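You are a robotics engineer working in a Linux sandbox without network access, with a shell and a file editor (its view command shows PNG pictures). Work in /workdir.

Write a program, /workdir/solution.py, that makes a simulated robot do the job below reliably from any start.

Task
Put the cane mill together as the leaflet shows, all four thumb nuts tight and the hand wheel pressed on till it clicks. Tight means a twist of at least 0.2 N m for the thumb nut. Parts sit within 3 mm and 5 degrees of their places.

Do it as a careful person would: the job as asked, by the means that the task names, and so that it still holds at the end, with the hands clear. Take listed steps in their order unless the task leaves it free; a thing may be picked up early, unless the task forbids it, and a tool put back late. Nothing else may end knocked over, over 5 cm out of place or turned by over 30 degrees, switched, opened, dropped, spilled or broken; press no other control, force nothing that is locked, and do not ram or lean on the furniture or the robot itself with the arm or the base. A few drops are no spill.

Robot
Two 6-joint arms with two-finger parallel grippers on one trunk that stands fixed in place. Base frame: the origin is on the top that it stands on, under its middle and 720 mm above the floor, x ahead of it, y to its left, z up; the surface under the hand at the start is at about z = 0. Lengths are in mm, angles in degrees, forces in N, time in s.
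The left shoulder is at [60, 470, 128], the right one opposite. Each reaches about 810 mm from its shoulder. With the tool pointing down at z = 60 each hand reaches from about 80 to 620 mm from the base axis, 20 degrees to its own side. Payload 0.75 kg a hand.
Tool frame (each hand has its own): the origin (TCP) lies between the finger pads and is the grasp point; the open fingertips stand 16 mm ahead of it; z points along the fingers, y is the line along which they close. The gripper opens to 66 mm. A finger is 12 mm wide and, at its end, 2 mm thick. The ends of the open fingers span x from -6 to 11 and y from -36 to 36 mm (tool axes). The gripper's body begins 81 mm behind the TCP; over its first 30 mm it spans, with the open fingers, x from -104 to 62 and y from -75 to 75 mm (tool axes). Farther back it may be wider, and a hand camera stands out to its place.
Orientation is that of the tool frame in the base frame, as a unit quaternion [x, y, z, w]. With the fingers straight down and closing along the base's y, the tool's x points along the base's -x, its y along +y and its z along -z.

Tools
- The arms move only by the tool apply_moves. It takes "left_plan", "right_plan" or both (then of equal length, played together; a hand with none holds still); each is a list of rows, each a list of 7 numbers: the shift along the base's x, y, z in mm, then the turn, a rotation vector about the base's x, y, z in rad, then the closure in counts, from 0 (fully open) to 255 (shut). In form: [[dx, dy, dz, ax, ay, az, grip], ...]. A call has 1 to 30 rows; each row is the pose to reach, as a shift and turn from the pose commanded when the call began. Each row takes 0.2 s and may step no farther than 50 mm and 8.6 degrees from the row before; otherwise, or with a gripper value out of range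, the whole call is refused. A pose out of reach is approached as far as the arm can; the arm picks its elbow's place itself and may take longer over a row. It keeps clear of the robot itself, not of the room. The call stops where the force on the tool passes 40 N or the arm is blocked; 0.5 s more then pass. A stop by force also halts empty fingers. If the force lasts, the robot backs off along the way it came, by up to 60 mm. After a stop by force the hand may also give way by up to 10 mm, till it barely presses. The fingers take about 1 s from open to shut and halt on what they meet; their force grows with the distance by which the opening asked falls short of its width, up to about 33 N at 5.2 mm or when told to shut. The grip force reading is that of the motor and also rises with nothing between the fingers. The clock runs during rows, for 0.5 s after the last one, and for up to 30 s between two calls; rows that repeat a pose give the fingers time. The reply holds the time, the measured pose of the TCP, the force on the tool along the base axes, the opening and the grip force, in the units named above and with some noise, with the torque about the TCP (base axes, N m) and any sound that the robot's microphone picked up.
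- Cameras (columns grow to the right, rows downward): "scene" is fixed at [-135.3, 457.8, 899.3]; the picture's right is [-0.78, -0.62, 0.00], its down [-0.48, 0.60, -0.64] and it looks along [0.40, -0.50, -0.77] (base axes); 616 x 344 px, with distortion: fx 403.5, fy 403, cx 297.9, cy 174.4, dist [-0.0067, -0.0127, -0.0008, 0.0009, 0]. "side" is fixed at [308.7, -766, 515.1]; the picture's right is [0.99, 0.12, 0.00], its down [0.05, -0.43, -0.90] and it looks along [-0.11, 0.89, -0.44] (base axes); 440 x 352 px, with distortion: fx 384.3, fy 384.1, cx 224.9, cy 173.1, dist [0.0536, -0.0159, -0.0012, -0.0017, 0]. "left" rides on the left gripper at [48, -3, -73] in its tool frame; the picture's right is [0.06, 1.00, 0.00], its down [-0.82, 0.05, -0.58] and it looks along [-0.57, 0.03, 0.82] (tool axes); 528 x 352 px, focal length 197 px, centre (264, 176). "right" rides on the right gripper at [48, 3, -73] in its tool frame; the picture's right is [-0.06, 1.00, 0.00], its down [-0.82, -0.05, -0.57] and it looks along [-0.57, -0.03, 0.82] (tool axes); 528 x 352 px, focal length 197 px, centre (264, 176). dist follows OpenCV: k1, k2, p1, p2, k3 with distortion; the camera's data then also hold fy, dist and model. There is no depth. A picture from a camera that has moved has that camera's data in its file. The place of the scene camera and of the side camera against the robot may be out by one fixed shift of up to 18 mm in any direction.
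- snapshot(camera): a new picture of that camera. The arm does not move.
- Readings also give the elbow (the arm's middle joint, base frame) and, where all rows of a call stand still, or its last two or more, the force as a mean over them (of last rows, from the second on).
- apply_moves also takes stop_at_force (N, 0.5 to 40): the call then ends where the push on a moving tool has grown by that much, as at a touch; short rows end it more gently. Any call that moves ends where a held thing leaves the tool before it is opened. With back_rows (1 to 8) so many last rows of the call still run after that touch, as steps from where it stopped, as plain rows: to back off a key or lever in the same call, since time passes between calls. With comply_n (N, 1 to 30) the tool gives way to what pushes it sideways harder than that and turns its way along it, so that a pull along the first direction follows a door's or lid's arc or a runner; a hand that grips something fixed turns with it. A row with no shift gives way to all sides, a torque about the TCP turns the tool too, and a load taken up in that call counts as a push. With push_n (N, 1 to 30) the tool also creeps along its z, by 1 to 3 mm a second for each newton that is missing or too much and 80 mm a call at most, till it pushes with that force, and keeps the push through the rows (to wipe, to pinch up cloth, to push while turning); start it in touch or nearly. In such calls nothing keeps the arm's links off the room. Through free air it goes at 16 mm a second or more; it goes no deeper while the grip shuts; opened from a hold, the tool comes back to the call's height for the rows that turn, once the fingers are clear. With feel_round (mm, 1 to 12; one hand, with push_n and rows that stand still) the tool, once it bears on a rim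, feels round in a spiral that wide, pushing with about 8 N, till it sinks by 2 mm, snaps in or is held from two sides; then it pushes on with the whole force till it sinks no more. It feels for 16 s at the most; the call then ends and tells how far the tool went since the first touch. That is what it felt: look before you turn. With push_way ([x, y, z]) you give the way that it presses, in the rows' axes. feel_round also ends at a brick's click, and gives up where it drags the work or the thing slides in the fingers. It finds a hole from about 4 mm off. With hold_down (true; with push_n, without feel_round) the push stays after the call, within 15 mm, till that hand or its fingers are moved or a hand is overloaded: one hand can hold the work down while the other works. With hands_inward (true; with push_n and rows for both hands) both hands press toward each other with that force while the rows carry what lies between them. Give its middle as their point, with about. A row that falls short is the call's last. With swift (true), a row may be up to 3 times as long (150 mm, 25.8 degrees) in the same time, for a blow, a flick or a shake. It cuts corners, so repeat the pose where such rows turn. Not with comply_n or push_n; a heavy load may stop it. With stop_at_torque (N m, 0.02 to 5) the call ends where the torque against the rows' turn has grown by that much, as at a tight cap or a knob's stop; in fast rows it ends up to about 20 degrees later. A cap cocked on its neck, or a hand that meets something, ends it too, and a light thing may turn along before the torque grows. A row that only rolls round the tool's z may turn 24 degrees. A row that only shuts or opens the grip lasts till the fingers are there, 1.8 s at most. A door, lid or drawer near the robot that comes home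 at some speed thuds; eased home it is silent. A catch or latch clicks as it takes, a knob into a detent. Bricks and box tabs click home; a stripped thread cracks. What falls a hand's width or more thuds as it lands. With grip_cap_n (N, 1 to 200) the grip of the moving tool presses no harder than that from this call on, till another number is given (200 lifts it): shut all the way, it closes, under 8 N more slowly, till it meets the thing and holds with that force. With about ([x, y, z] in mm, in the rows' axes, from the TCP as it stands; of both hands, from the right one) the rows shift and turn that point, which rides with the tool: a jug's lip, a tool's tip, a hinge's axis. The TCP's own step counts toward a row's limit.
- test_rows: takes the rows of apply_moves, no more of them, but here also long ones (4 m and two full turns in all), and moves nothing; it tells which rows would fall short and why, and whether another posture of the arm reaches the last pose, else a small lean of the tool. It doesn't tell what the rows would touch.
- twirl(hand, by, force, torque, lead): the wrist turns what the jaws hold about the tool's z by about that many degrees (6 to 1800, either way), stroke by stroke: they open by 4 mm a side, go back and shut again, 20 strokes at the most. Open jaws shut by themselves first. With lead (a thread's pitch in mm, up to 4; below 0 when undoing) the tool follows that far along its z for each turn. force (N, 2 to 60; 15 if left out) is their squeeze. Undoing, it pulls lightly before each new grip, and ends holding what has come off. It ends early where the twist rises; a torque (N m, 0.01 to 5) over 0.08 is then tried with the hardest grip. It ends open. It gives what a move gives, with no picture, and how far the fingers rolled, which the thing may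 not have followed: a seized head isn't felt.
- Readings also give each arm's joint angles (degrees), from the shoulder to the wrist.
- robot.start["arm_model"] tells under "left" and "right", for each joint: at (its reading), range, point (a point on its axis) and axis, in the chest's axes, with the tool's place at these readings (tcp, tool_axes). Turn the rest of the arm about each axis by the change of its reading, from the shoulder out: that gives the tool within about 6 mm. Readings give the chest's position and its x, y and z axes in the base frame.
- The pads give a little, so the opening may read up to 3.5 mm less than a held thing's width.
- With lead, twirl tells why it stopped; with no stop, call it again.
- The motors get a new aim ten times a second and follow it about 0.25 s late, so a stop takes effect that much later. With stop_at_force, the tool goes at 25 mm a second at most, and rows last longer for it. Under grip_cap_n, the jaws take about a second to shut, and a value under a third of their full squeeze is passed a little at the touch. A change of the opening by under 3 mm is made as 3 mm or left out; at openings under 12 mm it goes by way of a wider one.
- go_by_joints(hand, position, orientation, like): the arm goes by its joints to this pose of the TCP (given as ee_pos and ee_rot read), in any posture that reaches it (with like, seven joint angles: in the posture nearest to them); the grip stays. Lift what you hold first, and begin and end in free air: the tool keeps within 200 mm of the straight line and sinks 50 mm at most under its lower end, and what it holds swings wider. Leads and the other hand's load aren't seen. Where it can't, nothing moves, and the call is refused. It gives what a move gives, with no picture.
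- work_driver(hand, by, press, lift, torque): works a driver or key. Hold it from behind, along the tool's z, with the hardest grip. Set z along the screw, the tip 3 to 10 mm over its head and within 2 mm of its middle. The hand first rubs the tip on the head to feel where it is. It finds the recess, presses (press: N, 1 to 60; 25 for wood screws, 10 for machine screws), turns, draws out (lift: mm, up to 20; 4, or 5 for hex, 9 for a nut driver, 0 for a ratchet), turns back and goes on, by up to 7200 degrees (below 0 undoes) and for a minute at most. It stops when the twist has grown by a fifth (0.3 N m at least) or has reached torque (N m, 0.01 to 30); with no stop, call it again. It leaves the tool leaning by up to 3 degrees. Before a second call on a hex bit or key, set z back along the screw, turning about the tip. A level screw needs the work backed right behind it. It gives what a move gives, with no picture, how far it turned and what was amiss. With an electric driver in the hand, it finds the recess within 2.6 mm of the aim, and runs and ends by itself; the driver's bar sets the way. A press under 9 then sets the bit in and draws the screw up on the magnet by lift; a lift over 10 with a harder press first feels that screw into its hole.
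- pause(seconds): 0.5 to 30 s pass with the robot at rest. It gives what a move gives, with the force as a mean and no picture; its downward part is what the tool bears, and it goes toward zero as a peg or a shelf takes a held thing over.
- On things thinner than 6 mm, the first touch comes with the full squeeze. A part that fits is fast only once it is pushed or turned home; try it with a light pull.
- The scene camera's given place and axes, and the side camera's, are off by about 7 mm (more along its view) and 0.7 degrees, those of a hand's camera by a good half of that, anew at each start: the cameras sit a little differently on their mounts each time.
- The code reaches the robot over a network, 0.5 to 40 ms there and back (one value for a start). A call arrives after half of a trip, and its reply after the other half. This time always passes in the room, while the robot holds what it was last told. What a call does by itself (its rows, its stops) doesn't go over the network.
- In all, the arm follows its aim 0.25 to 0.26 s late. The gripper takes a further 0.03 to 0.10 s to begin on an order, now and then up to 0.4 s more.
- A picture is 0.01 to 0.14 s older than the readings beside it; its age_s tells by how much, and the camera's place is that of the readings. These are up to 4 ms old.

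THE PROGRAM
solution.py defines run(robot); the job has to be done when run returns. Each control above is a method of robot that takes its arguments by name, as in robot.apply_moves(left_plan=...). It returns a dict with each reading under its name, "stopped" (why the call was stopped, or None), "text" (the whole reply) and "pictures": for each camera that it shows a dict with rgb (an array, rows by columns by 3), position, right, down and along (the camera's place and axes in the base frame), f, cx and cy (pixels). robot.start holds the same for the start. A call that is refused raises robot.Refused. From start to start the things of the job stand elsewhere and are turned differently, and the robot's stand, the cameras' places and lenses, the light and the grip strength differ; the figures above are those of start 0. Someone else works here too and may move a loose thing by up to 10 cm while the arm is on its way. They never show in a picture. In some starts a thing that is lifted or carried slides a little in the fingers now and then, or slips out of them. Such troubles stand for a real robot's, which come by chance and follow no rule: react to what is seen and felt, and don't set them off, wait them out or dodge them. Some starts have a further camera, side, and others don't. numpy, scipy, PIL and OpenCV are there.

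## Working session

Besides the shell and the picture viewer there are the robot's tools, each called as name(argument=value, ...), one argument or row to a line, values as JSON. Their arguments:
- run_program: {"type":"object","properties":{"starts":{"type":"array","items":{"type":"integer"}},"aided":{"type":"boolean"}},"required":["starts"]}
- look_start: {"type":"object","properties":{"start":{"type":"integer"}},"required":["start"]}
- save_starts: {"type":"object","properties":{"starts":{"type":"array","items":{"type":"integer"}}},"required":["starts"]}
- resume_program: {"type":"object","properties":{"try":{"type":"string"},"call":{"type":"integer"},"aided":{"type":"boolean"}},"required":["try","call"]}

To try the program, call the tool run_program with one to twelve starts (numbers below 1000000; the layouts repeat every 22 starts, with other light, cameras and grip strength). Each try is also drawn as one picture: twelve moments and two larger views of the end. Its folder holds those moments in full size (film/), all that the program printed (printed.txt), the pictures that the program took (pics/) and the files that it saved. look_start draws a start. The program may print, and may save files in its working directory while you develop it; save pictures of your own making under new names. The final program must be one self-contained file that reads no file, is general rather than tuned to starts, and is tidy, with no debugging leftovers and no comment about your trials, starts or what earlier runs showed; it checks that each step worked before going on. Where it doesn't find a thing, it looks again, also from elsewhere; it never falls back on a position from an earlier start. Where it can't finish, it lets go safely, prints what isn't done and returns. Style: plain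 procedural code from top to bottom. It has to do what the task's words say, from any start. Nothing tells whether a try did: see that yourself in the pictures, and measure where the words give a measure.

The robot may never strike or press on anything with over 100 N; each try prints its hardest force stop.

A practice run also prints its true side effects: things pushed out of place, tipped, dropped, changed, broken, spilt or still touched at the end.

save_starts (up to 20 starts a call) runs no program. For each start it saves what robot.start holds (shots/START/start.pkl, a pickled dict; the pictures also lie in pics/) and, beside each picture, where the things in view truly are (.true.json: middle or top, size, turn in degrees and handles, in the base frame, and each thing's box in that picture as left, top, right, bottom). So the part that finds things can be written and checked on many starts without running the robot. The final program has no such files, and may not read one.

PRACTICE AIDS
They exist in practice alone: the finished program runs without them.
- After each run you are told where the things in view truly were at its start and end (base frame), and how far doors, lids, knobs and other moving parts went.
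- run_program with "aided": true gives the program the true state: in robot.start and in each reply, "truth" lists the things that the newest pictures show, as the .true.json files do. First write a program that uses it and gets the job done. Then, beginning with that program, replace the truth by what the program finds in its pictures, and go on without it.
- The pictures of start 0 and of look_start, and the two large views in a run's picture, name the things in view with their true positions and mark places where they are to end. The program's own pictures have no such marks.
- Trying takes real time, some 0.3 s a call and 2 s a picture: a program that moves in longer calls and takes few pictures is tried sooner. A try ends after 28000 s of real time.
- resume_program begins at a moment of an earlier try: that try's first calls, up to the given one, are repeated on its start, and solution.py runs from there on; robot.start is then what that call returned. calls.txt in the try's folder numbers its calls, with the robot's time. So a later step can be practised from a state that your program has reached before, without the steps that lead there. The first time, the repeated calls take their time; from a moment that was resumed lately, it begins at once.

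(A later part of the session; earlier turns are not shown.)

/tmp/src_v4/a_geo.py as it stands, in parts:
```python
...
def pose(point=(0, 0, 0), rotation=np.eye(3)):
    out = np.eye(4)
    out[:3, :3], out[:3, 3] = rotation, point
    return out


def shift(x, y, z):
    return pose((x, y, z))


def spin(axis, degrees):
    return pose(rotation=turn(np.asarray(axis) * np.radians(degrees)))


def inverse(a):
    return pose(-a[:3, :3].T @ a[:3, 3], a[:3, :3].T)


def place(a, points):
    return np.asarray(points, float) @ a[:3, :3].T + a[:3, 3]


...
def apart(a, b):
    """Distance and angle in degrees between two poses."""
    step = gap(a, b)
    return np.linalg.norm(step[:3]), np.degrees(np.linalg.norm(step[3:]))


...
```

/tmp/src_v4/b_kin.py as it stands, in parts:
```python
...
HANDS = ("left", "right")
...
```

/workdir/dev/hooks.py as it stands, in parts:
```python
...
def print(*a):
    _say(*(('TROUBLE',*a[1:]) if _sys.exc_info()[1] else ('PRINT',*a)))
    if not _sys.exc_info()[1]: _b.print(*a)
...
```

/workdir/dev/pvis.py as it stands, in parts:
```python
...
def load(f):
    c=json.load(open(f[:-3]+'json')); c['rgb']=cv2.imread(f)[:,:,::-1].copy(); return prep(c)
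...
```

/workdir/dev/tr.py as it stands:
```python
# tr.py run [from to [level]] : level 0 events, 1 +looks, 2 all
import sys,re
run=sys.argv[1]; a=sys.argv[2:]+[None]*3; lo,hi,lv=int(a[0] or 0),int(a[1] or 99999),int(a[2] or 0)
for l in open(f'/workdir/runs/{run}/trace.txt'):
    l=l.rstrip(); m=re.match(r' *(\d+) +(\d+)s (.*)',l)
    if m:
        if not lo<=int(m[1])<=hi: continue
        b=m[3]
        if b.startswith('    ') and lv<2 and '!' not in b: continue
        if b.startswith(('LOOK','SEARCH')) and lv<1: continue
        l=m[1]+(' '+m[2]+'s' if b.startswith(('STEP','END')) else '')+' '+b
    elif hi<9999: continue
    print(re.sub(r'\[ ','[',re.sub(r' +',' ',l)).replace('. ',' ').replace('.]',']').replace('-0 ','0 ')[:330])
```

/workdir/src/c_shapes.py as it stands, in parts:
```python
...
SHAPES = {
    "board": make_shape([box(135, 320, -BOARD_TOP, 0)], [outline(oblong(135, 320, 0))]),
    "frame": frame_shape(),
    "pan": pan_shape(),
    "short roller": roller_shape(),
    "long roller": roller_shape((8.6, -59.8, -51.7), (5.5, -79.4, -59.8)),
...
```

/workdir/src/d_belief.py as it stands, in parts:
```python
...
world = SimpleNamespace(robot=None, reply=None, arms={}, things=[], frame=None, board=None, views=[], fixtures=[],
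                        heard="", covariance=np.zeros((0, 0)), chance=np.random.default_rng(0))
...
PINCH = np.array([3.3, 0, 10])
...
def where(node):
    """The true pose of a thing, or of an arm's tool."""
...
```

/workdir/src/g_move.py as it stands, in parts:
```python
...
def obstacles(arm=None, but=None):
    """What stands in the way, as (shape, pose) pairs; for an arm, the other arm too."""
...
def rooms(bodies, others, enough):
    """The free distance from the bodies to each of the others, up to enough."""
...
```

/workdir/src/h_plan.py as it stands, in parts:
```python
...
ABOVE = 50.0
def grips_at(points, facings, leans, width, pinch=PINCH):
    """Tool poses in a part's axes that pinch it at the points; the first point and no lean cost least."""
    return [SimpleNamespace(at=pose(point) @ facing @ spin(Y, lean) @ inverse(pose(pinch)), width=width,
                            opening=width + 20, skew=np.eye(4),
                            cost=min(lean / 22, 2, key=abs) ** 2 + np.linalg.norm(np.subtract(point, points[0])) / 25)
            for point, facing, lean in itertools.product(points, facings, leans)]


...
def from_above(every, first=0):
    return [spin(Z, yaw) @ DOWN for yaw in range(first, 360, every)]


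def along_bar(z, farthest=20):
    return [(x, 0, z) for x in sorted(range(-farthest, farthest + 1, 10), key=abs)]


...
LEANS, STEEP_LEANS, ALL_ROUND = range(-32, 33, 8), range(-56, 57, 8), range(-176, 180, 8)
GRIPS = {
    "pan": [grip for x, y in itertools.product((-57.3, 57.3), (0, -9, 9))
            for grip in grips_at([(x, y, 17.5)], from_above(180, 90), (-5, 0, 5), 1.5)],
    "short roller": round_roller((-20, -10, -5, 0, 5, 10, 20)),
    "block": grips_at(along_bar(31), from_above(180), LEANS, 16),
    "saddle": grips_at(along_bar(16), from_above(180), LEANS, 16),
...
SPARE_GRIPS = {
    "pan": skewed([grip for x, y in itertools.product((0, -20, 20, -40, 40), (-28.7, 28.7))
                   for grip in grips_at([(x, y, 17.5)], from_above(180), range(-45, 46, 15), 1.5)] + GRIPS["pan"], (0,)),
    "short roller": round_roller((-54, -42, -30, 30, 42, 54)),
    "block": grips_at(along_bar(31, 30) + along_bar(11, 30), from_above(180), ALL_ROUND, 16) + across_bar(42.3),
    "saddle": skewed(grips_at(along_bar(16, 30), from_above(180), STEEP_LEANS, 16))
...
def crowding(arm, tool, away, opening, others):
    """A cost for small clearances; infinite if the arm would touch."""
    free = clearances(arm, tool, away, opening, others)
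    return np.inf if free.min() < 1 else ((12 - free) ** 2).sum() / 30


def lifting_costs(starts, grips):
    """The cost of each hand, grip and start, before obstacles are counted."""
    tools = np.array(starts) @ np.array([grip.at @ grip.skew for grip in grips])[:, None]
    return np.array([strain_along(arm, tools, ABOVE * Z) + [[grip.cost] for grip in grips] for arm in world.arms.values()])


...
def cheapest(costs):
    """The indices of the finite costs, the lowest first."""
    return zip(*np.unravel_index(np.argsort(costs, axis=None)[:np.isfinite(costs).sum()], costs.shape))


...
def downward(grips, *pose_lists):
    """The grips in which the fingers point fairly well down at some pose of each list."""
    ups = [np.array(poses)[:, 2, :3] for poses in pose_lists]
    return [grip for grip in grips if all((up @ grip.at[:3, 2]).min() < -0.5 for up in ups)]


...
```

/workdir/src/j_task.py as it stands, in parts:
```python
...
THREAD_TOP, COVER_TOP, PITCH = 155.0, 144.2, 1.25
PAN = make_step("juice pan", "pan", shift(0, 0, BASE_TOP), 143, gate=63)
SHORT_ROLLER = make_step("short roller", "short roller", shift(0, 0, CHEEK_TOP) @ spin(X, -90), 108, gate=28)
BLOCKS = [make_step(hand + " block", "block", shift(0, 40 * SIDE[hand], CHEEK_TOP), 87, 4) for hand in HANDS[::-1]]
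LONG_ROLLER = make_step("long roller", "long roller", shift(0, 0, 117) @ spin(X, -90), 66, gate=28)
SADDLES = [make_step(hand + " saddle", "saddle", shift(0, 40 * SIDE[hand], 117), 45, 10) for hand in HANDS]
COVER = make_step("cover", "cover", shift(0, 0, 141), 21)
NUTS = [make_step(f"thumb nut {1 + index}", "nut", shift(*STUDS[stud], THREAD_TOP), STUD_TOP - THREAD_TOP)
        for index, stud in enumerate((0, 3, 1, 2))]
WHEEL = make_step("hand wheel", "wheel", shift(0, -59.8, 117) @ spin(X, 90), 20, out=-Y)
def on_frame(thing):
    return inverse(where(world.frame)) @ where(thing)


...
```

```bash
cd /workdir && cat src/i_find.py
```

```text
# ---------------------------------------------------------------- finding the parts

KIT = ("wheel", "cover", "saddle", "saddle", "nut", "nut", "nut", "nut", "pan", "short roller", "short roller",
       "block", "block")
VIEWPOINTS = ((200, 170, 230, -65, 10), (290, 170, 210, -120, 5), (230, 270, 140, -85, 0),
              (185, 240, 150, 0, -14), (210, 190, 150, 80, -5), (190, 90, 225, -15, -14), (200, 190, 190, -165, 0))


def viewpoint(arm, x, y, z, yaw, pitch):
    side = SIDE[arm.hand]
    return shift(x, side * y, z) @ spin(Z, side * yaw) @ spin(Y, -pitch) @ DOWN


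def find_frame(arm, view):
    found = search("frame", [view], [], doubt=spread([8, 8, 10], [3, 3, 7]))
    if found:
        world.frame = add_thing("frame", settled("frame", found.at), resting_doubt("frame", 30, 10))
        fuse(arm, world.frame, found.match)
        world.board = add_thing("board", where(world.frame) @ shift(-45, 0, 0), spread([8, 8, 0.05], [0.02, 0.02, 1.5]))


def look_around(scatter):
    """Each free hand looks over its half of the board, from the viewpoints or scattered about them."""
    for arm in free_arms():
        use(arm)
        set_opening(arm, 66)
        for spot in VIEWPOINTS:
            tool = viewpoint(arm, *(spot + scatter * world.chance.uniform([-25, -10, 0, -30, -5], [10, 40, 25, 30, 5])))
            if np.isfinite(strain(arm.hand, joints_at(arm, tool)) + crowding(arm, tool, Z, 66, obstacles(arm))):
                travel(arm, tool)
                view = look(arm)
                if world.frame is None:
                    find_frame(arm, view)


def look_over(point, count, *sought):
    """Looks down at a point from that many sides, or until the sought things are seen."""
    tools = np.array([grip.at for height in (130, 180, 230)
                      for grip in grips_at([point], from_above(30), range(-45, 46, 15), 66, (0, 0, height))])
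    arms, others = free_arms(), obstacles()
    costs = np.array([strain_along(arm, tools, 10 * Z) for arm in arms]) + np.linalg.norm(tools[:, :3, 3] - point, axis=1) / 50
    while count and np.isfinite(costs.min()):
        hand, index = np.unravel_index(costs.argmin(), costs.shape)
        costs[hand, index] = np.inf
        if crowding(arms[hand], tools[index], 10 * Z, 66, others) == 0:
            use(arms[hand])
            travel(arms[hand], tools[index])
            set_opening(arms[hand], 66)
            look(arms[hand], *(thing for thing in world.things if thing.parent is None))
            costs += 3 * np.maximum(tools[:, :3, 0] @ tools[index, :3, 0], 0) + 2 * (np.arange(len(arms)) != hand)[:, None]
            count = 0 if sought and all(thing.seen for thing in sought) else count - 1


def fresh(views):
    """The views, with their places worked out from what is now known of the arms."""
    for view in views:
        view.at = true_chain(view.arm, view.joints)[0] @ view.arm.mount
    return views


def locate(kind):
    """The resting pose of a thing of this kind that isn't known yet. Looks again until it shows."""
    for scatter in (0.5, 1, 1, None):
        found = search(kind, fresh(world.views), world.things) or search(kind, world.views, world.things, 20)
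        if found:
            return settled(kind, found.at)
        need(scatter, f"the {kind} is nowhere to be seen")
        look_around(scatter)


def search_anyhow(kind):
    """As search, in all recent views and for a thing that may have fallen; others may have been knocked aside."""
    views, known = fresh(world.views), [thing for thing in known_things() if thing.parent or thing.seen is not False]
    laid = search(kind, views, known, 12)
    fallen = None if laid and laid.quality > 0.78 else search(kind, views, known, 10, fallen=True)
    return fallen if not laid or fallen and fallen.quality > laid.quality + 0.03 else laid


def seek(kind, point):
    """The pose of a thing that isn't known, seen from close by. Begins at the point, and looks farther if need be."""
    for scatter in (0, 0.5, 1, 1):
        world.views = []
        look_over(point * [1, 1, 0] + BOARD_TOP * Z, 3)
        found = search_anyhow(kind)
        if found and np.linalg.norm((found.at[:3, 3] - point)[:2]) < 80:
            return found.at
        if not found:
            look_around(scatter)
            found = search_anyhow(kind)
        point = found.at[:3, 3] if found else point
    raise RuntimeError(f"the {kind} is nowhere to be seen")


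def find_again(thing):
    """Finds a thing that has slipped or been moved, however it lies."""
    thing.parent, thing.local = None, settled(thing.kind, where(thing))
    at = seek(thing.kind, thing.local[:3, 3])
    flat = settled(thing.kind, at)
    rests = "roller" not in thing.kind and (np.array(apart(at, flat)) < [5, 35 / np.sqrt(thing.shape.radius)]).all()
    thing.local, thing.lost = flat if rests else at, False
    forget(thing.slot, resting_doubt(thing.kind, 3, 3) if rests else spread(3, 3))
    if thing.kind == "short roller":
        tell_rollers_apart(0.25)


def tell_rollers_apart(margin):
    """Of two loose rollers, the long one is the one with more steel beyond its short end."""
    rollers = {thing.kind: thing for thing in world.things if "roller" in thing.kind and thing.parent is None}
    steel, stub = [view.colours["steel"] for view in world.views], np.outer(range(-76, -55, 2), Z)
    shown = {kind: painted(world.views, steel, place(where(roller), stub)).mean() for kind, roller in rollers.items()}
    if len(rollers) == 2 and shown["short roller"] > shown["long roller"] + margin:
        short, long = rollers["short roller"], rollers["long roller"]
        short.local, short.slot, long.local, long.slot = long.local, long.slot, short.local, short.slot


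def survey():
    """Finds the frame and the parts that aren't known yet."""
    for scatter in (0, 1, 1):
        if world.frame is None:
            look_around(scatter)
    need(world.frame, "the frame is nowhere to be seen")
    for kind in KIT[len(world.things) - 2:]:
        add_thing(kind, locate(kind), resting_doubt(kind, 2, 2))
    rollers = [thing for thing in world.things if thing.kind == "short roller"]
    rollers[0].kind, rollers[0].shape = "long roller", SHAPES["long roller"]
    tell_rollers_apart(0)
    for roller in rollers:
        world.fixtures.append((CRADLE, pose([*where(roller)[:2, 3], BOARD_TOP], where(world.board)[:3, :3])))
```

```bash
cd /workdir && for d in runs/0[2-4]*; do [ -f $d/trace.txt ] && grep -H -A60 "isn't seen where it should be" $d/trace.txt | grep -m1 FIND_AGAIN | cut -c1-170; done | grep -v "04[34]_" | head -40; cat dev/hooks.py | head -120
```

```text
runs/034_start9/trace.txt- 407  581s FIND_AGAIN 9.6s cover [ 285.1 -214.    12. ] [   8.6 -200.7    0. ] t[-0.  0.] y-2.1
runs/038_start14/trace.txt- 228  594s FIND_AGAIN 22.5s saddle [260.2 -93.9  12. ] [ -18.6 -121.3    0.1] t[-0.   0.1] y-3.4
runs/038_start16/trace.txt- 255  611s FIND_AGAIN 23.1s saddle [230.3 -91.6  12. ] [ -19.7 -118.8    0.2] t[0.  0.2] y-2.9
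runs/038_start19/trace.txt- 684 1063s FIND_AGAIN 8.1s nut [141.    8.3  12. ] [-115.2   16.1   -0.2] ax[-0.2  0.  57.3]
runs/040_start14/trace.txt- 231  228s FIND_AGAIN 9.3s saddle [260.6 -95.2  12. ] [ -18.3 -122.6    0.1] t[-0.1  0.1] y-3.8
runs/041_start19/trace.txt- 684  689s FIND_AGAIN 8.7s nut [140.7   7.9  12. ] [-115.5   15.7   -0.2] ax[-0.2  0.  57.3]
runs/045_start49/trace.txt- 252  712s FIND_AGAIN 23.8s saddle [226.6 -80.5  12. ] [ -26.9 -114.5   -0.2] t[ 0. -0.] y-3.7
runs/045_start51/trace.txt-1070 1650s FIND_AGAIN 90.5s wheel [ 234.9 -274.1   12. ] [ -34.8 -241.    -0.2] ax[-0.1 -0.  57.3]
import pickle as _pickle, time as _time, sys as _sys, os as _os
np.set_printoptions(precision=1, suppress=True, linewidth=200)
_N=[0]; _T0=_time.time(); _OUT=open('trace.txt','w'); _LOOKS=open('looks.pkl','wb')
import builtins as _b
def _say(*a): _b.print(f'{_N[0]:4d} {_time.time()-_T0:4.0f}s',*a,file=_OUT,flush=True)
def _rel(t):
    T=inverse(where(world.frame))@where(t)
    if t.kind in('nut','wheel') or 'roller' in t.kind: return f'{T[:3,3]} ax{np.degrees(T[:3,2])}'
    return f'{T[:3,3]} t{np.degrees(T[:2,2])} y{(np.degrees(np.arctan2(T[1,0],T[0,0]))+90)%180-90:.1f}'
def _held():
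    return ' '.join(f'{t.kind[:2]}{_rel(t)}' for t in world.things if is_arm(t.parent))
class _Log:
    def __init__(s,robot): s._r=robot; s.start=robot.start; s.Refused=robot.Refused
    def __getattr__(s,name):
        def call(**kw):
            r=getattr(s._r,name)(**kw)
            if name!='test_rows': _N[0]+=1
            s.last=r; return r
        return call
_KEYS=('clock','left','right','chest','stops so far')
_take=take_readings; _cur=[None]
def take_readings(r):
    _take(r); name,kw=_cur[0]; hs=[h for h in HANDS if h+'_plan' in kw or kw.get('hand')==h]
    opts={k:v for k,v in kw.items() if not k.endswith('_plan') and k not in('push_way','position','like','orientation','hand')}
    notes=[l for l in r['text'].split('\n') if (not l.startswith(_KEYS) or 'reach' in l) and l!=r['stopped']]
    st=(r['stopped'] or '').split(';')[0].replace('the force on the tool changed by as much as was asked','TOUCH').replace('the torque grew by the amount asked','grew').replace(' (the readings are from after the stop)','').replace('stopped in ','')
    for h in hs or HANDS[:1]:
        rows=kw.get(h+'_plan',[[0]*7]); a=world.arms[h]
        _say('   ',name[:5] if name!='apply_moves' else '',h[0],len(rows),np.array(rows[-1][:3],float),'F',np.round(r[h+'_wrist_force']).astype(int),'w',a.opening,' '.join(f'{k[:7]}={v}' for k,v in opts.items()),_held() or where(a)[:3,3],'!' if (st and 'grew' not in st) or notes else '',st,' | '.join(notes))
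_call=call
def call(name,**kw):
    _cur[0]=(name,kw); return _call(name,**kw)
_look=look
def look(arm,*a,**k):
    v=_look(arm,*a,**k)
    _pickle.dump((_N[0],arm.hand,v.at,v.focal,v.centre,[(t.kind,where(t),t.seen) for t in world.things],where(arm),arm.opening,cv2.imencode('.png',v.rgb)[1]),_LOOKS); _LOOKS.flush()
    _say('LOOK',arm.hand[0],' '.join(f"{t.kind[:2]}{'+' if t.seen else '-'}{t.match.quality*100:.0f}{'*' if t.parent is arm else ''}" for t in world.things if t.seen is not None),_held())
    return v
def _wrap(name,show=lambda r,a:''):
    if name not in globals(): return
    f=globals()[name]
    def g(*a,**k):
        t=_time.time(); r=f(*a,**k); _say(name.upper(),f'{_time.time()-t:.1f}s',show(r,a)); return r
    globals()[name]=g
def _plan(p,a): return p and f"{p.arm.hand} cost {p.cost:.1f} grip {p.grip.cost:.1f} skew {p.grip.skew[1,3]:.0f},{p.grip.skew[1,2]*57:.0f} z{(p.goal@p.grip.at)[:3,2]*57.3} goal {p.goal[:3,3]}"
_wrap('plan_shifting',_plan)
_wrap('search',lambda r,a:f'{a[0]} '+(f'{r.quality:.2f} {r.at[:3,3]} {r.at[:3,2]}' if r else 'none'))
_wrap('pick_up',lambda r,a:f'{r} {a[0].kind} {_plan(a[1],0)} slip {gap(inverse(a[1].grip.at),a[0].local)*[1,1,1,57.3,57.3,57.3]}')
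_wrap('let_go',lambda r,a:f'{a[0].kind} {a[0].seen} {_rel(a[0])} frame {where(world.frame)[:3,3]}')
_wrap('twist',lambda r,a:'%.2f'%r)
_wrap('plan_strokes',lambda r,a:f'{r[0].hand} {r[1:]}')
_wrap('found_on_way_in',lambda r,a:f'{r} {_rel(a[0].thing)}')
_wrap('find_again',lambda r,a:f'{a[0].kind} {where(a[0])[:3,3]} {_rel(a[0])}')
_ALL=[PAN,SHORT_ROLLER,*BLOCKS,LONG_ROLLER,*SADDLES,COVER,*NUTS,WHEEL]; _NJOB=len(JOB)
def _checkpoint():
    keep={k:v for k,v in vars(world).items() if k not in('robot','views','reply')}
    for t in world.things: t.match=None
    _pickle.dump((keep,[{k:v for k,v in vars(s).items() if k in('thing','seat','arm','grip','clicked')} for s in _ALL],_N[0],_NJOB-len(JOB)),open(f'cp{_N[0]}.pkl','wb'))
_carry_out=carry_out
def carry_out(action,step):
    _checkpoint(); _say('STEP',action.__name__,step.name)
    if globals().get('_STOP')==step.name: raise SystemExit
    r=_carry_out(action,step)
    if action.__name__!='fit' and step.thing: _say('DONE',_rel(step.thing))
    return r
_recover=recover
def print(*a):
    _say(*(('TROUBLE',*a[1:]) if _sys.exc_info()[1] else ('PRINT',*a)))
    if not _sys.exc_info()[1]: _b.print(*a)
_run=run
def run(robot):
    robot=_Log(robot)
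    try:
        if globals().get('_RESUME'):
            _cands=[_pickle.load(open(f,'rb')) for f in _RESUME]
            keep,steps,_N[0],*done=min(_cands,key=lambda c:sum(np.linalg.norm(c[0]['arms'][h].reading[:3,3]-robot.start[h+'_ee_pos']) for h in HANDS)); vars(world).update(keep); world.robot=robot; world.reply=robot.start
            for s,t in zip(_ALL,steps): vars(s).update(t if done else {'thing':t})
            for s in _ALL:
                for o in (s,s.thing):
                    if hasattr(o,'grip') and o.grip and not hasattr(o.grip,'skew'): o.grip.skew=np.eye(4); o.grip.opening=o.grip.width+20
            world.heard=getattr(world,'heard','')
            del JOB[:done[0] if done else sum(t is not None for t in steps)]
            for t in world.things: t.shape=SHAPES[t.kind]; t.lost=False
            for a in world.arms.values():
                if not hasattr(a,'aimed'): aim_afresh(a)
            assemble()
            for a in world.arms.values(): park(a)
        else: _run(robot)
        _checkpoint()
    except SystemExit: pass
    except Exception:
        import traceback; e=_sys.exc_info(); _say('ERROR',repr(e[1]),[f'{f.name}:{f.lineno}' for f in traceback.extract_tb(e[2]) if f.name!='g'])
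    _say('END')
```

```bash
cd /workdir && for s in 47 50 51 53; do echo == $s; python3 dev/tr.py 045_start$s 0 2000 0 | grep -A3 -B1 TROUBLE | cut -c1-170; done
```

```text
== 47
258 l 19 [56.2 -54.2 -177.6] F [5 -10 8] w 15.7 sa[-50.1 122.7 364.6] t[-9.3 16.7] y-38.4 ! left hand out of reach, approached as far as the arm can: row 4 (row 4: joint 
258 TROUBLE a pose is out of reach
278 LET_GO 4.9s saddle True [-0.3 40.4 117.9] t[-0.1 -0.2] y0.2 frame [255 8.9 12 ]
278 792s STEP fit right saddle
292 PICK_UP 19.0s None saddle right cost 3.4 grip 0.8 skew 0,0 z[0 -0.1 -57.3] goal [257.6 -30.8 139 ] slip [-0.1 -0.1 -0.6 0 0.5 0.2]
--
477 r 5 [-0.2 3 59.2] F [-1 0 1] w 0.0 nu[-142.8 -28.7 47.4] ax[-0.1 -0.3 57.3] ! row 5 (right hand): the held thing left the tool
477 TROUBLE the nut slipped out of the fingers
482 FOUND_ON_WAY_IN 0.0s False [-142.8 -28.7 47.4] ax[-0.1 -0.3 57.3]
493 FIND_AGAIN 11.8s nut [114.6 -27.5 12 ] [-142.6 -26.6 0.1] ax[-0.1 -0.1 57.3]
506 PICK_UP 7.3s None nut right cost 5.0 grip 0.5 skew 0,0 z[-10.2 12 -55.1] goal [231 -32.6 166.9] slip [-1.4 0 -1.6 -0.1 -1 -0.2]
== 50
265 l 30 [-25.8 130.8 313.4] F [1 -3 -2] w 15.5 sa[-56.9 -55 364.7] t[-16.7 26.1] y19.4 ! left hand out of reach, approached as far as the arm can: row 29 (row 29: the ar
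265 TROUBLE a pose is out of reach
286 LET_GO 5.6s saddle True [-0.3 40.7 117.9] t[-0.4 0 ] y0.3 frame [257.6 10.9 11.9]
286 777s STEP fit right saddle
301 PICK_UP 17.6s None saddle right cost 3.4 grip 0.8 skew 0,0 z[0.1 0 -57.3] goal [258.2 -29.2 138.8] slip [-0.7 0.1 -1.3 0 0 0 ]
--
665 TWIST 1.1s 0.08
761 TROUBLE the hand meets something
766 PLAN_STROKES 0.4s right (-150, 150)
773 TWIST 1.2s 0.09
788 TWIST 8.4s 0.27
== 51
1055 1552s STEP fit_wheel hand wheel
1059 TROUBLE the wheel isn't seen where it should be
1061 FOUND_ON_WAY_IN 0.0s False [-109.6 -255.3 -0.2] ax[-0.1 -0.2 57.3]
1070 FIND_AGAIN 90.5s wheel [234.9 -274.1 12 ] [-34.8 -241 -0.2] ax[-0.1 0 57.3]
1081 r 5 [0.8 1.5 53.8] F [0 1 0] w 0.0 wh[-35.3 -240.7 50 ] ax[0 0 57.3] ! row 5 (right hand): the held thing left the tool
1081 TROUBLE the wheel slipped out of the fingers
1086 FOUND_ON_WAY_IN 0.0s False [-35.3 -240.7 50 ] ax[0 0 57.3]
1096 FIND_AGAIN 13.9s wheel [237.9 -264.6 12 ] [-31.8 -231.7 -0.2] ax[-0.1 0 57.3]
1109 PICK_UP 8.6s None wheel right cost 2.8 grip 0.0 skew 0,0 z[-0.1 57.3 0 ] goal [269.5 -92.6 129.1] slip [0.1 -0.1 0.6 0.1 -0.3 3.1]
1111 r 30 [110.2 61 28.7] F [0 1 3] w 0.0 wh[-159.8 -154.8 148.1] ax[36.2 -42.7 12.2] ! row 8 (right hand): the held thing left the tool
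1111 TROUBLE the wheel slipped out of the fingers
1117 FOUND_ON_WAY_IN 0.0s False [-159.8 -154.8 148.1] ax[36.2 -42.7 12.2]
1128 FIND_AGAIN 61.3s wheel [168.1 -198.7 12 ] [-101.5 -165.5 -0.2] ax[-0.1 0 57.3]
1139 PICK_UP 11.6s None wheel right cost 2.8 grip 0.0 skew 0,0 z[-0.1 57.3 0 ] goal [269.4 -92.7 129.1] slip [0.4 -0.2 -0.6 0.1 -0.5 -1.3]
1140 r 30 [1.6 10.3 89.3] F [1 2 2] w 0.0 wh[-163.6 -186.9 76.8] ax[40.5 -15.7 37.4] ! row 21 (right hand): the held thing left the tool
1140 TROUBLE the wheel slipped out of the fingers
1145 FOUND_ON_WAY_IN 0.0s False [-163.6 -186.9 76.8] ax[40.5 -15.7 37.4]
1154 FIND_AGAIN 70.9s wheel [103.6 -225.1 12 ] [-165.9 -191.8 -0.3] ax[-0.1 0 57.3]
1154 PLAN_SHIFTING 25.6s right cost 6.4 grip 0.1 skew 0,0 z[-4.7 -6.4 -56.7] goal [134.7 -275.1 11.8]
== 53
299 r 1 [-1.4 -3.6 7.9] F [2 10 -1] w 15.6 sa[-0.5 39.3 160.2] t[0.4 1.4] y0.2 ! right hand out of reach, approached as far as the arm can: row 1 (row 1: the arm would me
299 TROUBLE a pose is out of reach
314 r 1 [0.5 -3 -4.2] F [0 -2 -2] w 15.6 stop_at=16 sa[-1 39.4 127.4] t[0.2 0.4] y-0.1 ! row 1 (right hand): TOUCH
321 LET_GO 5.8s saddle True [-0.9 39.6 119 ] t[0.8 0.7] y-0.3 frame [261.8 -12.8 12 ]
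321 866s STEP fit right saddle
--
795 l 10 [-32.7 -62.5 -85.8] F [-1 5 -1] w 45.8 [106.6 94.6 132.8] ! left hand out of reach, approached as far as the arm can: row 7 (row 7: the arm would meet the robot'
795 TROUBLE a pose is out of reach
811 PICK_UP 9.6s None nut left cost 5.7 grip 0.5 skew 0,0 z[-12.1 -10.4 -55 ] goal [233.2 26.2 167.1] slip [0.2 0 -1.4 0.1 -2.9 -0.8]
825 LET_GO 2.5s nut True [-27 40 154.3] ax[-1 -1.2 57.3] frame [261.7 -13 11.9]
825 1465s STEP tighten thumb nut 4
```

```bash
cd /workdir && for d in runs/0[2-4]*; do case $d in runs/043*|runs/044*) continue;; esac; [ -f $d/trace.txt ] && grep -H "left the tool" $d/trace.txt | sed 's/runs.//; s/.trace.txt//; s/ *(left hand).*//; s/ *(right hand).*//' | tr -s ' ' | cut -c1-150; done; cat src/k_nuts.py | sed -n 95,150p
```

```text
024_start0: 503 104s l 3 [-0. -0. -0.] F [ 3 -5 2] w 0.0 [260.6 40.2 177.6] ! stopped in row 3
032_start2: 810 1087s l 15 [-0. -0. -1.] F [ 2 -4 2] w 0.0 stop_at=0.15 [271.4 66.6 176.6] ! stopped in row 7
032_start2: 810 1087s TROUBLE stopped in row 7
032_start2: 862 1120s r 15 [-0. 0.1 -1. ] F [2 3 1] w 0.0 stop_at=0.15 [248.4 -20.7 178.4] ! stopped in row 4
032_start2: 862 1120s TROUBLE stopped in row 4
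034_start3: 955 1161s r 2 [ 1.5 -17.3 -0.2] F [-2 0 0] w 0.0 wh[ -0.9 -89.4 110. ] ax[ -0.4 -57.3 1. ] ! row 2
038_start16: 125 361s l 5 [ 1.8 -1.6 54.5] F [-1 0 -1] w 0.0 bl[ 36.7 234.6 49. ] t[ 0.1 -0.1] y-0.1 ! row 5
041_start19: 696 742s l 5 [-5.4 -4. 59. ] F [0 2 0] w 0.0 nu[-120.1 14.6 51.2] ax[ 0.8 0.4 57.3] ! row 5
042_start24: 999 1329s r 5 [ 0.5 1.7 53.8] F [-1 0 -2] w 0.0 wh[-109.9 -256.2 45.1] ax[-0.1 0.2 57.3] ! row 5
042_start27: 991 1435s r 30 [-18.7 115. 112.5] F [-1 -1 -2] w 0.0 wh[-190. -150.9 163.4] ax[ 39.8 -37.8 16.4] ! row 25
042_start31: 353 655s r 5 [ 2.2 4.3 60.3] F [-1 -3 0] w 0.0 nu[-142.2 33.6 45.8] ax[ 0.1 -0.5 57.3] ! row 5
042_start38: 81 294s l 19 [ 151.4 -231.7 129.8] F [ 1 -1 0] w 0.0 sh[-64.6 75.2 209.2] ax[ 1.2 57.3 0. ] ! row 11
045_start47: 477 1118s r 5 [-0.2 3. 59.2] F [-1 0 1] w 0.0 nu[-142.8 -28.7 47.4] ax[-0.1 -0.3 57.3] ! row 5
045_start51:1081 1661s r 5 [ 0.8 1.5 53.8] F [0 1 0] w 0.0 wh[ -35.3 -240.7 50. ] ax[ 0. 0. 57.3] ! row 5
045_start51:1111 1691s r 30 [110.2 61. 28.7] F [0 1 3] w 0.0 wh[-159.8 -154.8 148.1] ax[ 36.2 -42.7 12.2] ! row 8
045_start51:1140 1770s r 30 [ 1.6 10.3 89.3] F [1 2 2] w 0.0 wh[-163.6 -186.9 76.8] ax[ 40.5 -15.7 37.4] ! row 21
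    set_opening(arm, 0)
    home_in(arm, behind(15, angle), 3, tries=4)
    home_in(arm, behind(2, angle), 3, tries=4)


def clicked():
    """Whether the wheel was heard to snap home, and not to pop off since."""
    return max(world.heard.rfind("snap"), world.heard.rfind("click")) > world.heard.rfind("pop")


def squeeze_wheel(step):
    """Slides the wheel onto the long roller and squeezes it ever harder between the two hands until it clicks."""
    arm, other = sorted(world.arms.values(), key=lambda arm: arm is not step.arm)
    enter(step)
    back_roller(other)
    inward, backing = as_read(arm, -way_out(step)), as_read(other, way_out(step))
    call("apply_moves", **{hand + "_plan": [[0, 0, 0, 0, 0, 0, 255]] * 8 for hand in HANDS}, push_n=6, hands_inward=True)
    for force in np.minimum(np.arange(10, 46, 2), 35):
        if not clicked():
            bear((arm, force * inward), (other, force * backing))
    for force in (12, 4, 0):
        bear((arm, force * inward), (other, force * backing))
    retreat(other, -45 * way_out(step))
    need(clicked(), "the wheel doesn't click home")


def centre_roller(step):
    """Pulls the wheel lightly until its roller meets the stop, and pushes it from there to the middle of its play."""
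    arm, inward = step.arm, as_read(step.arm, -way_out(step))
    for force in (6, 10, 10, 10, 10):
        bear((arm, -force * inward))
    step.thing.local = pose((ROLLER_PLAY - misfit(step)[0]) * way_out(step) @ where(arm)[:3, :3]) @ step.thing.local
    for _ in range(20):
        pushing = -force_on(arm) @ inward
        if misfit(step)[0] > 0.6 and pushing < 16:
            bear((arm, max(pushing + 2.5, 2) * inward))
    for _ in range(3):
        bear((arm, 0))
    LONG_ROLLER.thing.local = LONG_ROLLER.seat


def fit_wheel(step):
    """Presses the wheel on, or takes hold of it again where it is on, and leaves it and its roller in their places."""
    if step.thing and step.thing.parent is world.frame:
        grasp(step.thing, step, ABOVE, way_out(step))
    else:
        world.heard = world.heard if step.thing and step.thing.parent else ""
        fetch(step)
    if not clicked():
        squeeze_wheel(step)
    centre_roller(step)
    let_go(step.thing, world.frame, on_frame(step.thing), spread([0.6, 2, 0.6], 1.5), 50 * way_out(step))
    look_over(where(step.thing)[:3, 3], 2)
    need(clicked() and abs(misfit(step)[0]) < 2, "the wheel doesn't sit right")
```

```bash
cd /workdir && python3 dev/tr.py 045_start51 1076 1082 2 | cut -c1-150; python3 dev/tr.py 045_start51 1106 1112 2 | cut -c1-150;  python3 dev/tr.py 045_start51 1136 1141 2 | cut -c1-150; python3 dev/tr.py 045_start51 1154 1258 0 | cut -c1-180; for s in 44 45 46 47 48 50 51 53 54; do echo -n "$s: "; grep -E "^ *[0-9]+ +[0-9]+s +[lr] " runs/045_start$s/trace.txt | grep -E " (wh|sh)\[" | awk '{for(i=1;i<=NF;i++) if($i=="w") w=$(i+1); k=($0 ~ / wh\[/)?"wh":"sh"; if(!(k in s)){s[k]=1; printf "%s %s  ",k,w}}'; echo; done
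```

```text
1076 r 2 [0.5 0.5 -14.5] F [0 1 3] w 47.9 [236.9 -271.3 48.1]
1077 r 1 [-2.3 1.7 -8.1] F [2 0 3] w 47.9 [237.3 -270.6 39.3]
1078 r 1 [-1 0.1 3.6] F [5 5 0] w 47.9 [235.2 -270.9 38.7]
1079 r 1 [3.8 -0.3 3.2] F [1 3 -3] w 47.9 [234.8 -270.9 40.5]
1080 r 1 [-0.9 0.8 -1.6] F [0 -1 0] w 25.5 [235.1 -271.8 40.7]
1081 r 5 [0.8 1.5 53.8] F [0 1 0] w 0.0 wh[-35.3 -240.7 50 ] ax[0 0 57.3] ! row 5 (right hand): the held thing left the tool
1081 TROUBLE the wheel slipped out of the fingers
1082 go_by r 1 [0 0 0] F [1 1 2] w 0.0 [234.2 -271.3 90.3]
1106 r 1 [4 0.2 2.3] F [0 0 -5] w 47.6 [236.5 -261.3 41.6]
1107 r 1 [-1.6 0 -1.7] F [0 0 0] w 25.5 [237.4 -260.9 41.8]
1108 r 5 [1.2 1.2 53.7] F [0 0 -6] w 25.5 wh[-30.8 -231 48.5] ax[0 0.2 57.3]
1109 LOOK r fr+83 bo+81 wh+70* wh[-29.9 -230.1 48.8] ax[0 0 57.3]
1109 PICK_UP 8.6s None wheel right cost 2.8 grip 0.0 skew 0,0 z[-0.1 57.3 0 ] goal [269.5 -92.6 129.1] slip [0.1 -0.1 0.6 0.1 -0.3 3.1]
1110 r 30 [-106.5 16 43.1] F [0 2 1] w 25.5 wh[-162 -193 113.4] ax[39.5 -30.3 28.3]
1111 r 30 [110.2 61 28.7] F [0 1 3] w 0.0 wh[-159.8 -154.8 148.1] ax[36.2 -42.7 12.2] ! row 8 (right hand): the held thing left the tool
1111 TROUBLE the wheel slipped out of the fingers
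1112 go_by r 1 [0 0 0] F [1 0 3] w 0.0 [128.8 -210.8 162.7]
1136 r 1 [0.9 8.1 8.6] F [1 2 -2] w 47.9 [171.4 -202.4 40.8]
1137 r 1 [0.2 -2.6 -2.9] F [0 2 1] w 26.9 [171.4 -202.1 40.9]
1138 r 5 [-1 2 53.6] F [0 -1 -6] w 26.9 wh[-101 -167.4 46.4] ax[0 0.7 57.3]
1139 LOOK r bo+83 wh+70* wh[-100 -166.7 46.3] ax[-0.1 0.6 57.3]
1139 PICK_UP 11.6s None wheel right cost 2.8 grip 0.0 skew 0,0 z[-0.1 57.3 0 ] goal [269.4 -92.7 129.1] slip [0.4 -0.2 -0.6 0.1 -0.5 -1.3]
1140 r 30 [1.6 10.3 89.3] F [1 2 2] w 0.0 wh[-163.6 -186.9 76.8] ax[40.5 -15.7 37.4] ! row 21 (right hand): the held thing left the tool
1140 TROUBLE the wheel slipped out of the fingers
1141 go_by r 1 [0 0 0] F [1 0 2] w 0.0 [125.1 -231.9 106.8]
1154 FIND_AGAIN 70.9s wheel [103.6 -225.1 12 ] [-165.9 -191.8 -0.3] ax[-0.1 0 57.3]
1154 PLAN_SHIFTING 25.6s right cost 6.4 grip 0.1 skew 0,0 z[-4.7 -6.4 -56.7] goal [134.7 -275.1 11.8]
1165 PICK_UP 12.8s None wheel right cost 6.4 grip 0.1 skew 0,0 z[-4.7 -6.4 -56.7] goal [134.7 -275.1 11.8] slip [-0.3 0 0.3 -0.2 -0.6 0.2]
1176 LET_GO 2.2s wheel True [-134.5 -241.7 -0.1] ax[0 0 57.3] frame [269.1 -32.9 12 ]
1186 PICK_UP 6.7s None wheel right cost 2.7 grip 0.0 skew 0,0 z[-0.1 57.3 0 ] goal [269.4 -92.7 129 ] slip [0.6 0 -2.1 0 -0.1 0.1]
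1217 l 1 [-1 -0.2 0.2] F [-4 22 1] w 0.0 wh[0 -61.5 116.2] ax[-1 -57.3 0.2] ! heard: snap
1217 r 1 [-1.1 0.9 0.3] F [-3 -24 2] w 26.9 wh[0 -61.5 116.2] ax[-1 -57.3 0.2] ! heard: snap
1248 LET_GO 2.8s wheel True [-0.1 -60.2 117 ] ax[-0.2 -57.3 0.6] frame [269.7 -32.2 11.8]
1257 DONE [-0.6 -58.8 116.7] ax[-0.4 -57.3 -0.1]
1258 PRINT The mill is put together.
1258 1964s END
44: sh 37.5  wh 26.9  
45: sh 37.2  wh 27.4  
46: sh 37.6  wh 27.1  
47: sh 37.4  wh 25.4  
48: sh 37.3  wh 25.4  
50: sh 37.4  wh 27.4  
51: sh 37.1  wh 0.0  
53: sh 37.4  wh 27.4  
54: sh 37.2  wh 25.5  
```

```bash
cd /workdir/dev && cat > t27.py <<'EOF'
# share of displaced (upright) parts for which a first grip exists
from lib import *
rng=np.random.default_rng(int(sys.argv[1])); K=int(sys.argv[2]); CL=float(sys.argv[3])
if len(sys.argv)>5: exec(open(sys.argv[5]).read())
def first(thing):
    start,ob=where(thing),obstacles()
    gs=downward(GRIPS[thing.kind]+SPARE_GRIPS[thing.kind],[start]); c=lifting_costs([start],gs)
    for n,(h,w,_) in enumerate(itertools.islice(cheapest(c),6000)):
        g=gs[w]
        if np.isfinite(crowding(world.arms[HANDS[h]],start@g.at@g.skew,ABOVE*Z,g.opening,ob)): return n,g.cost
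for f in sys.argv[4].split(','):
  vars(world).update(pickle.load(open(sorted(glob.glob(f'/workdir/runs/{f}/cp*.pkl'),key=lambda n:int(n.split('cp')[-1][:-4]))[0],'rb'))[0])
  for t in world.things: t.shape=SHAPES[t.kind]
  for step in (PAN,SHORT_ROLLER,*BLOCKS,LONG_ROLLER,*SADDLES,COVER,*NUTS,WHEEL):
    frame=where(world.frame)
    thing=step.thing=min((t for t in world.things if t.kind==step.kind and not t.parent),key=lambda t:apart(where(t),frame@step.seat)[0])
    home=thing.local; bad=[]; costs=[]; t0=time.time()
    if 'roller' not in step.kind:
      for k in range(K):
        for _ in range(2000):
            a=rng.uniform(0,6.283); p=home[:3,3]+rng.uniform(40,100)*np.array([np.cos(a),np.sin(a),0])
            thing.local=pose(p,home[:3,:3])@spin(Z,rng.normal(0,5))
            inb=abs(place(inverse(where(world.board))@thing.local,thing.shape.skin))
            if inb[:,0].max()<135 and inb[:,1].max()<320 and rooms([(thing.shape,thing.local)],[o for o in obstacles(but=thing)[1:] if o[0] is not SHAPES['board']],CL+1).min()>=CL: break
        else: continue
        r=first(thing)
        if r is None: bad.append(on_frame(thing)[:2,3].round().astype(int).tolist())
        else: costs.append(r[1])
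      print(f,step.name,f'bad {len(bad)}/{len(bad)+len(costs)} skewed {sum(c>4.9 for c in costs)} {time.time()-t0:.0f}s',*bad,flush=True)
    thing.parent=world.frame; thing.local=step.seat if step.kind!='nut' else shift(*step.seat[:2,3],COVER_TOP)
EOF
(timeout 550 python3 t27.py 1 20 10 045_start49 > /tmp/a1.txt 2>&1 &) ; timeout 550 python3 t27.py 2 20 10 045_start44 > /tmp/a2.txt 2>&1; sleep 20; cat /tmp/a1.txt /tmp/a2.txt
```

```text
045_start49 juice pan bad 0/8 skewed 0 16s
045_start49 right block bad 0/20 skewed 0 1s
045_start49 left block bad 0/20 skewed 0 1s
045_start49 left saddle bad 0/20 skewed 4 12s
045_start49 right saddle bad 0/20 skewed 0 3s
045_start49 cover bad 0/20 skewed 0 1s
045_start49 thumb nut 1 bad 2/20 skewed 3 54s [-101, -10] [-101, -7]
045_start49 thumb nut 2 bad 0/20 skewed 5 37s
045_start49 thumb nut 3 bad 0/20 skewed 2 13s
045_start44 juice pan bad 0/10 skewed 0 13s
045_start44 right block bad 0/20 skewed 0 1s
045_start44 left block bad 0/20 skewed 0 1s
045_start44 left saddle bad 0/20 skewed 6 14s
045_start44 right saddle bad 0/20 skewed 0 3s
045_start44 cover bad 0/20 skewed 0 1s
045_start44 thumb nut 1 bad 1/20 skewed 4 40s [-100, 11]
045_start44 thumb nut 2 bad 0/20 skewed 5 30s
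045_start44 thumb nut 3 bad 0/20 skewed 1 9s
045_start44 thumb nut 4 bad 0/20 skewed 1 8s
045_start44 hand wheel bad 0/20 skewed 0 0s
```

```bash
cd /workdir/dev && cat > t28.py <<'EOF'
# map of where a part has a first grip, for variants of skewing
from lib import *
f,stepname=sys.argv[1:3]
def variants(base):
    def mk(tips,offs,rise=(0,)):
        return [SimpleNamespace(at=shift(0,0,r)@g.at,width=g.width,opening=op or g.width+2*gp,cost=g.cost+5*abs(s)+7*abs(t)/10,skew=pose(PINCH)@spin(X,t)@pose(s*(33-gp-g.width/2)*Y-PINCH)) for g in base for t in tips for r in rise for s,op,gp in offs]
    return {'now':mk((0,-10,10),((0,0,10),(1,66,6),(-1,66,6))),'tip20':mk((-20,20),((0,0,10),(1,66,6),(-1,66,6))),'gap4':mk((0,-10,10),((0,0,5),(1,66,4),(-1,66,4))),'high':mk((0,-10,10),((0,0,10),(1,66,6),(-1,66,6)),(4,))}
def first(thing,gs):
    start,ob=where(thing),obstacles()
    gs=downward(gs,[start]); c=lifting_costs([start],gs)
    for n,(h,w,_) in enumerate(itertools.islice(cheapest(c),1500)):
        g=gs[w]
        if np.isfinite(crowding(world.arms[HANDS[h]],start@g.at@g.skew,ABOVE*Z,g.opening,ob)): return True
vars(world).update(pickle.load(open(sorted(glob.glob(f'/workdir/runs/{f}/cp*.pkl'),key=lambda n:int(n.split('cp')[-1][:-4]))[0],'rb'))[0])
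for t in world.things: t.shape=SHAPES[t.kind]
for step in (PAN,SHORT_ROLLER,*BLOCKS,LONG_ROLLER,*SADDLES,COVER,*NUTS,WHEEL):
    frame=where(world.frame)
    thing=step.thing=min((t for t in world.things if t.kind==step.kind and not t.parent),key=lambda t:apart(where(t),frame@step.seat)[0])
    if step.name==stepname: break
    thing.parent=world.frame; thing.local=step.seat if step.kind!='nut' else shift(*step.seat[:2,3],COVER_TOP)
if step.kind=='saddle':
    V=variants(grips_at(along_bar(16,30),from_above(180),STEEP_LEANS,16)); xs=(-40,-25,-10,5,20,35); ys=(-106,-110,-114,-118,-122)
else:
    V=variants(grips_at([(0,0,13)],from_above(12),STEEP_LEANS,25.7)); xs=(-92,-98,-104); ys=(-20,0,20,40)
for y in ys:
    row=[]
    for x in xs:
        thing.local=frame@shift(x,y,0)
        if first(thing,V['now']): row.append('ok  ')
        else: row.append(''.join(k[0] if first(thing,g) else '-' for k,g in V.items() if k!='now')+' ')
    print(y,*row,flush=True)
EOF
(timeout 550 python3 t28.py 045_start49 "left saddle" > /tmp/a1.txt 2>&1 &) ; timeout 550 python3 t28.py 045_start49 "thumb nut 1" > /tmp/a2.txt 2>&1; sleep 5; cat /tmp/a1.txt /tmp/a2.txt
```

```text
-106 t-h  t-h  t--  t--  ---  t-- 
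-110 t-h  t-h  t--  t--  t--  t-- 
-20 ---  ---  -g- 
0 ---  ---  --- 
20 ---  --h  -gh 
40 ok   ok   ok  
```

```bash
cd /workdir; cat /tmp/a1.txt; grep -h "out of reach, appr" runs/04[25]*/trace.txt | tr -s ' ' | cut -c1-330; python3 dev/tr.py 045_start47 211 262 2 | cut -c1-140 | tail -22
```

```text
-106 t-h  t-h  t--  t--  ---  t-- 
-110 t-h  t-h  t--  t--  t--  t-- 
-114 tgh  tgh  tgh  tgh  tgh  tgh 
-118 ok   ok   ok   ok   ok   ok  
-122 ok   ok   ok   ok   ok   ok  
 258 767s l 19 [ 56.2 -54.2 -177.6] F [ 5 -10 8] w 15.7 sa[-50.1 122.7 364.6] t[-9.3 16.7] y-38.4 ! left hand out of reach, approached as far as the arm can: row 4 (row 4: joint 5 at its end (1 is at the shoulder); short by 13.0 mm and 6.0 degrees)
 265 751s l 30 [-25.8 130.8 313.4] F [ 1 -3 -2] w 15.5 sa[-56.9 -55. 364.7] t[-16.7 26.1] y19.4 ! left hand out of reach, approached as far as the arm can: row 29 (row 29: the arm is stretched; short by 9.0 mm and 6.0 degrees)
 299 834s r 1 [-1.4 -3.6 7.9] F [ 2 10 -1] w 15.6 sa[ -0.5 39.3 160.2] t[0.4 1.4] y0.2 ! right hand out of reach, approached as far as the arm can: row 1 (row 1: the arm would meet the robot's body; short by 5.0 mm and 0.0 degrees)
 795 1443s l 10 [-32.7 -62.5 -85.8] F [-1 5 -1] w 45.8 [106.6 94.6 132.8] ! left hand out of reach, approached as far as the arm can: row 7 (row 7: the arm would meet the robot's body; short by 11.0 mm and 1.0 degrees)
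243 l 3 [-16.6 -2.3 -33.6] F [0 -2 2] w 36.5 [229.4 -133.1 51.6]
244 l 1 [-0.1 -4 31.2] F [0 0 -4] w 36.5 [229.8 -132.6 58.7]
245 LOOK l bo+79 wh+77 co+74 sa+73 sa+81
246 l 1 [-2.6 3.7 -33.8] F [4 -10 0] w 36.5 [227.9 -129.6 36.7]
247 l 1 [0.2 -3.3 2 ] F [-4 15 -1] w 36.5 [227 -132 44.6]
248 l 1 [1.8 -3 2.4] F [-2 8 1] w 36.5 [228.5 -135.4 45.6]
249 l 1 [1.7 6.3 -17.1] F [1 -2 3] w 36.5 [227.5 -132.5 34.9]
250 l 1 [3.7 -4.5 13.7] F [-5 14 -1] w 36.5 [227.8 -135.5 41.7]
251 l 1 [-0.6 5.1 -12.4] F [1 -6 2] w 36.5 [227.7 -132.7 32.6]
252 l 1 [2.5 -6.7 30.6] F [0 -1 -4] w 36.5 [228.8 -134.6 40.7]
253 l 1 [-3.3 2.8 -7.4] F [6 -16 -1] w 36.5 [228.7 -134.1 39.3]
254 l 1 [-0.9 0 -5.3] F [0 -2 1] w 15.7 [227.7 -133.3 39.4]
255 l 5 [2.6 0.1 65.6] F [-2 4 -6] w 15.7 sa[-36.1 -161.4 53.4] t[0 0.1] y-89.9
256 LOOK l bo+81 sa+76 sa+79* sa[-36.4 -161.9 53.2] t[-0.1 0.2] y-89.7
256 PICK_UP 20.5s None saddle left cost 10.4 grip 1.3 skew 0,0 z[-15.8 -1.2 -55.1] goal [252.6 48.7 139.1] slip [-1 0 1.2 0 0 -0.1]
257 l 30 [-13.1 238.2 278 ] F [6 -10 8] w 15.7 sa[-36 81 352.1] t[-12.6 16.3] y-20.6
258 l 19 [56.2 -54.2 -177.6] F [5 -10 8] w 15.7 sa[-50.1 122.7 364.6] t[-9.3 16.7] y-38.4 ! left hand out of reach, approached as far as the
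258 TROUBLE a pose is out of reach
259 go_by l 1 [0 0 0] F [-4 9 -15] w 15.7 sa[-48.5 119.9 357.8] t[-9 15.8] y-38.7
260 l 11 [66.2 -74 -190.2] F [1 -2 0] w 15.7 sa[0.1 43.9 170.7] t[-0.4 -1.1] y-0.1
261 LOOK l fr+65 bo+79 sa+67 sa+78* lo+59 sh-63 bl+68 bl+77 sa[0.3 42.9 171.1] t[-0.9 -1 ] y0.3
262 l 1 [1.3 -3.9 -2.2] F [-3 3 -2] w 15.7 sa[-0.5 39.1 166.9] t[0.2 -0.2] y0.4
```

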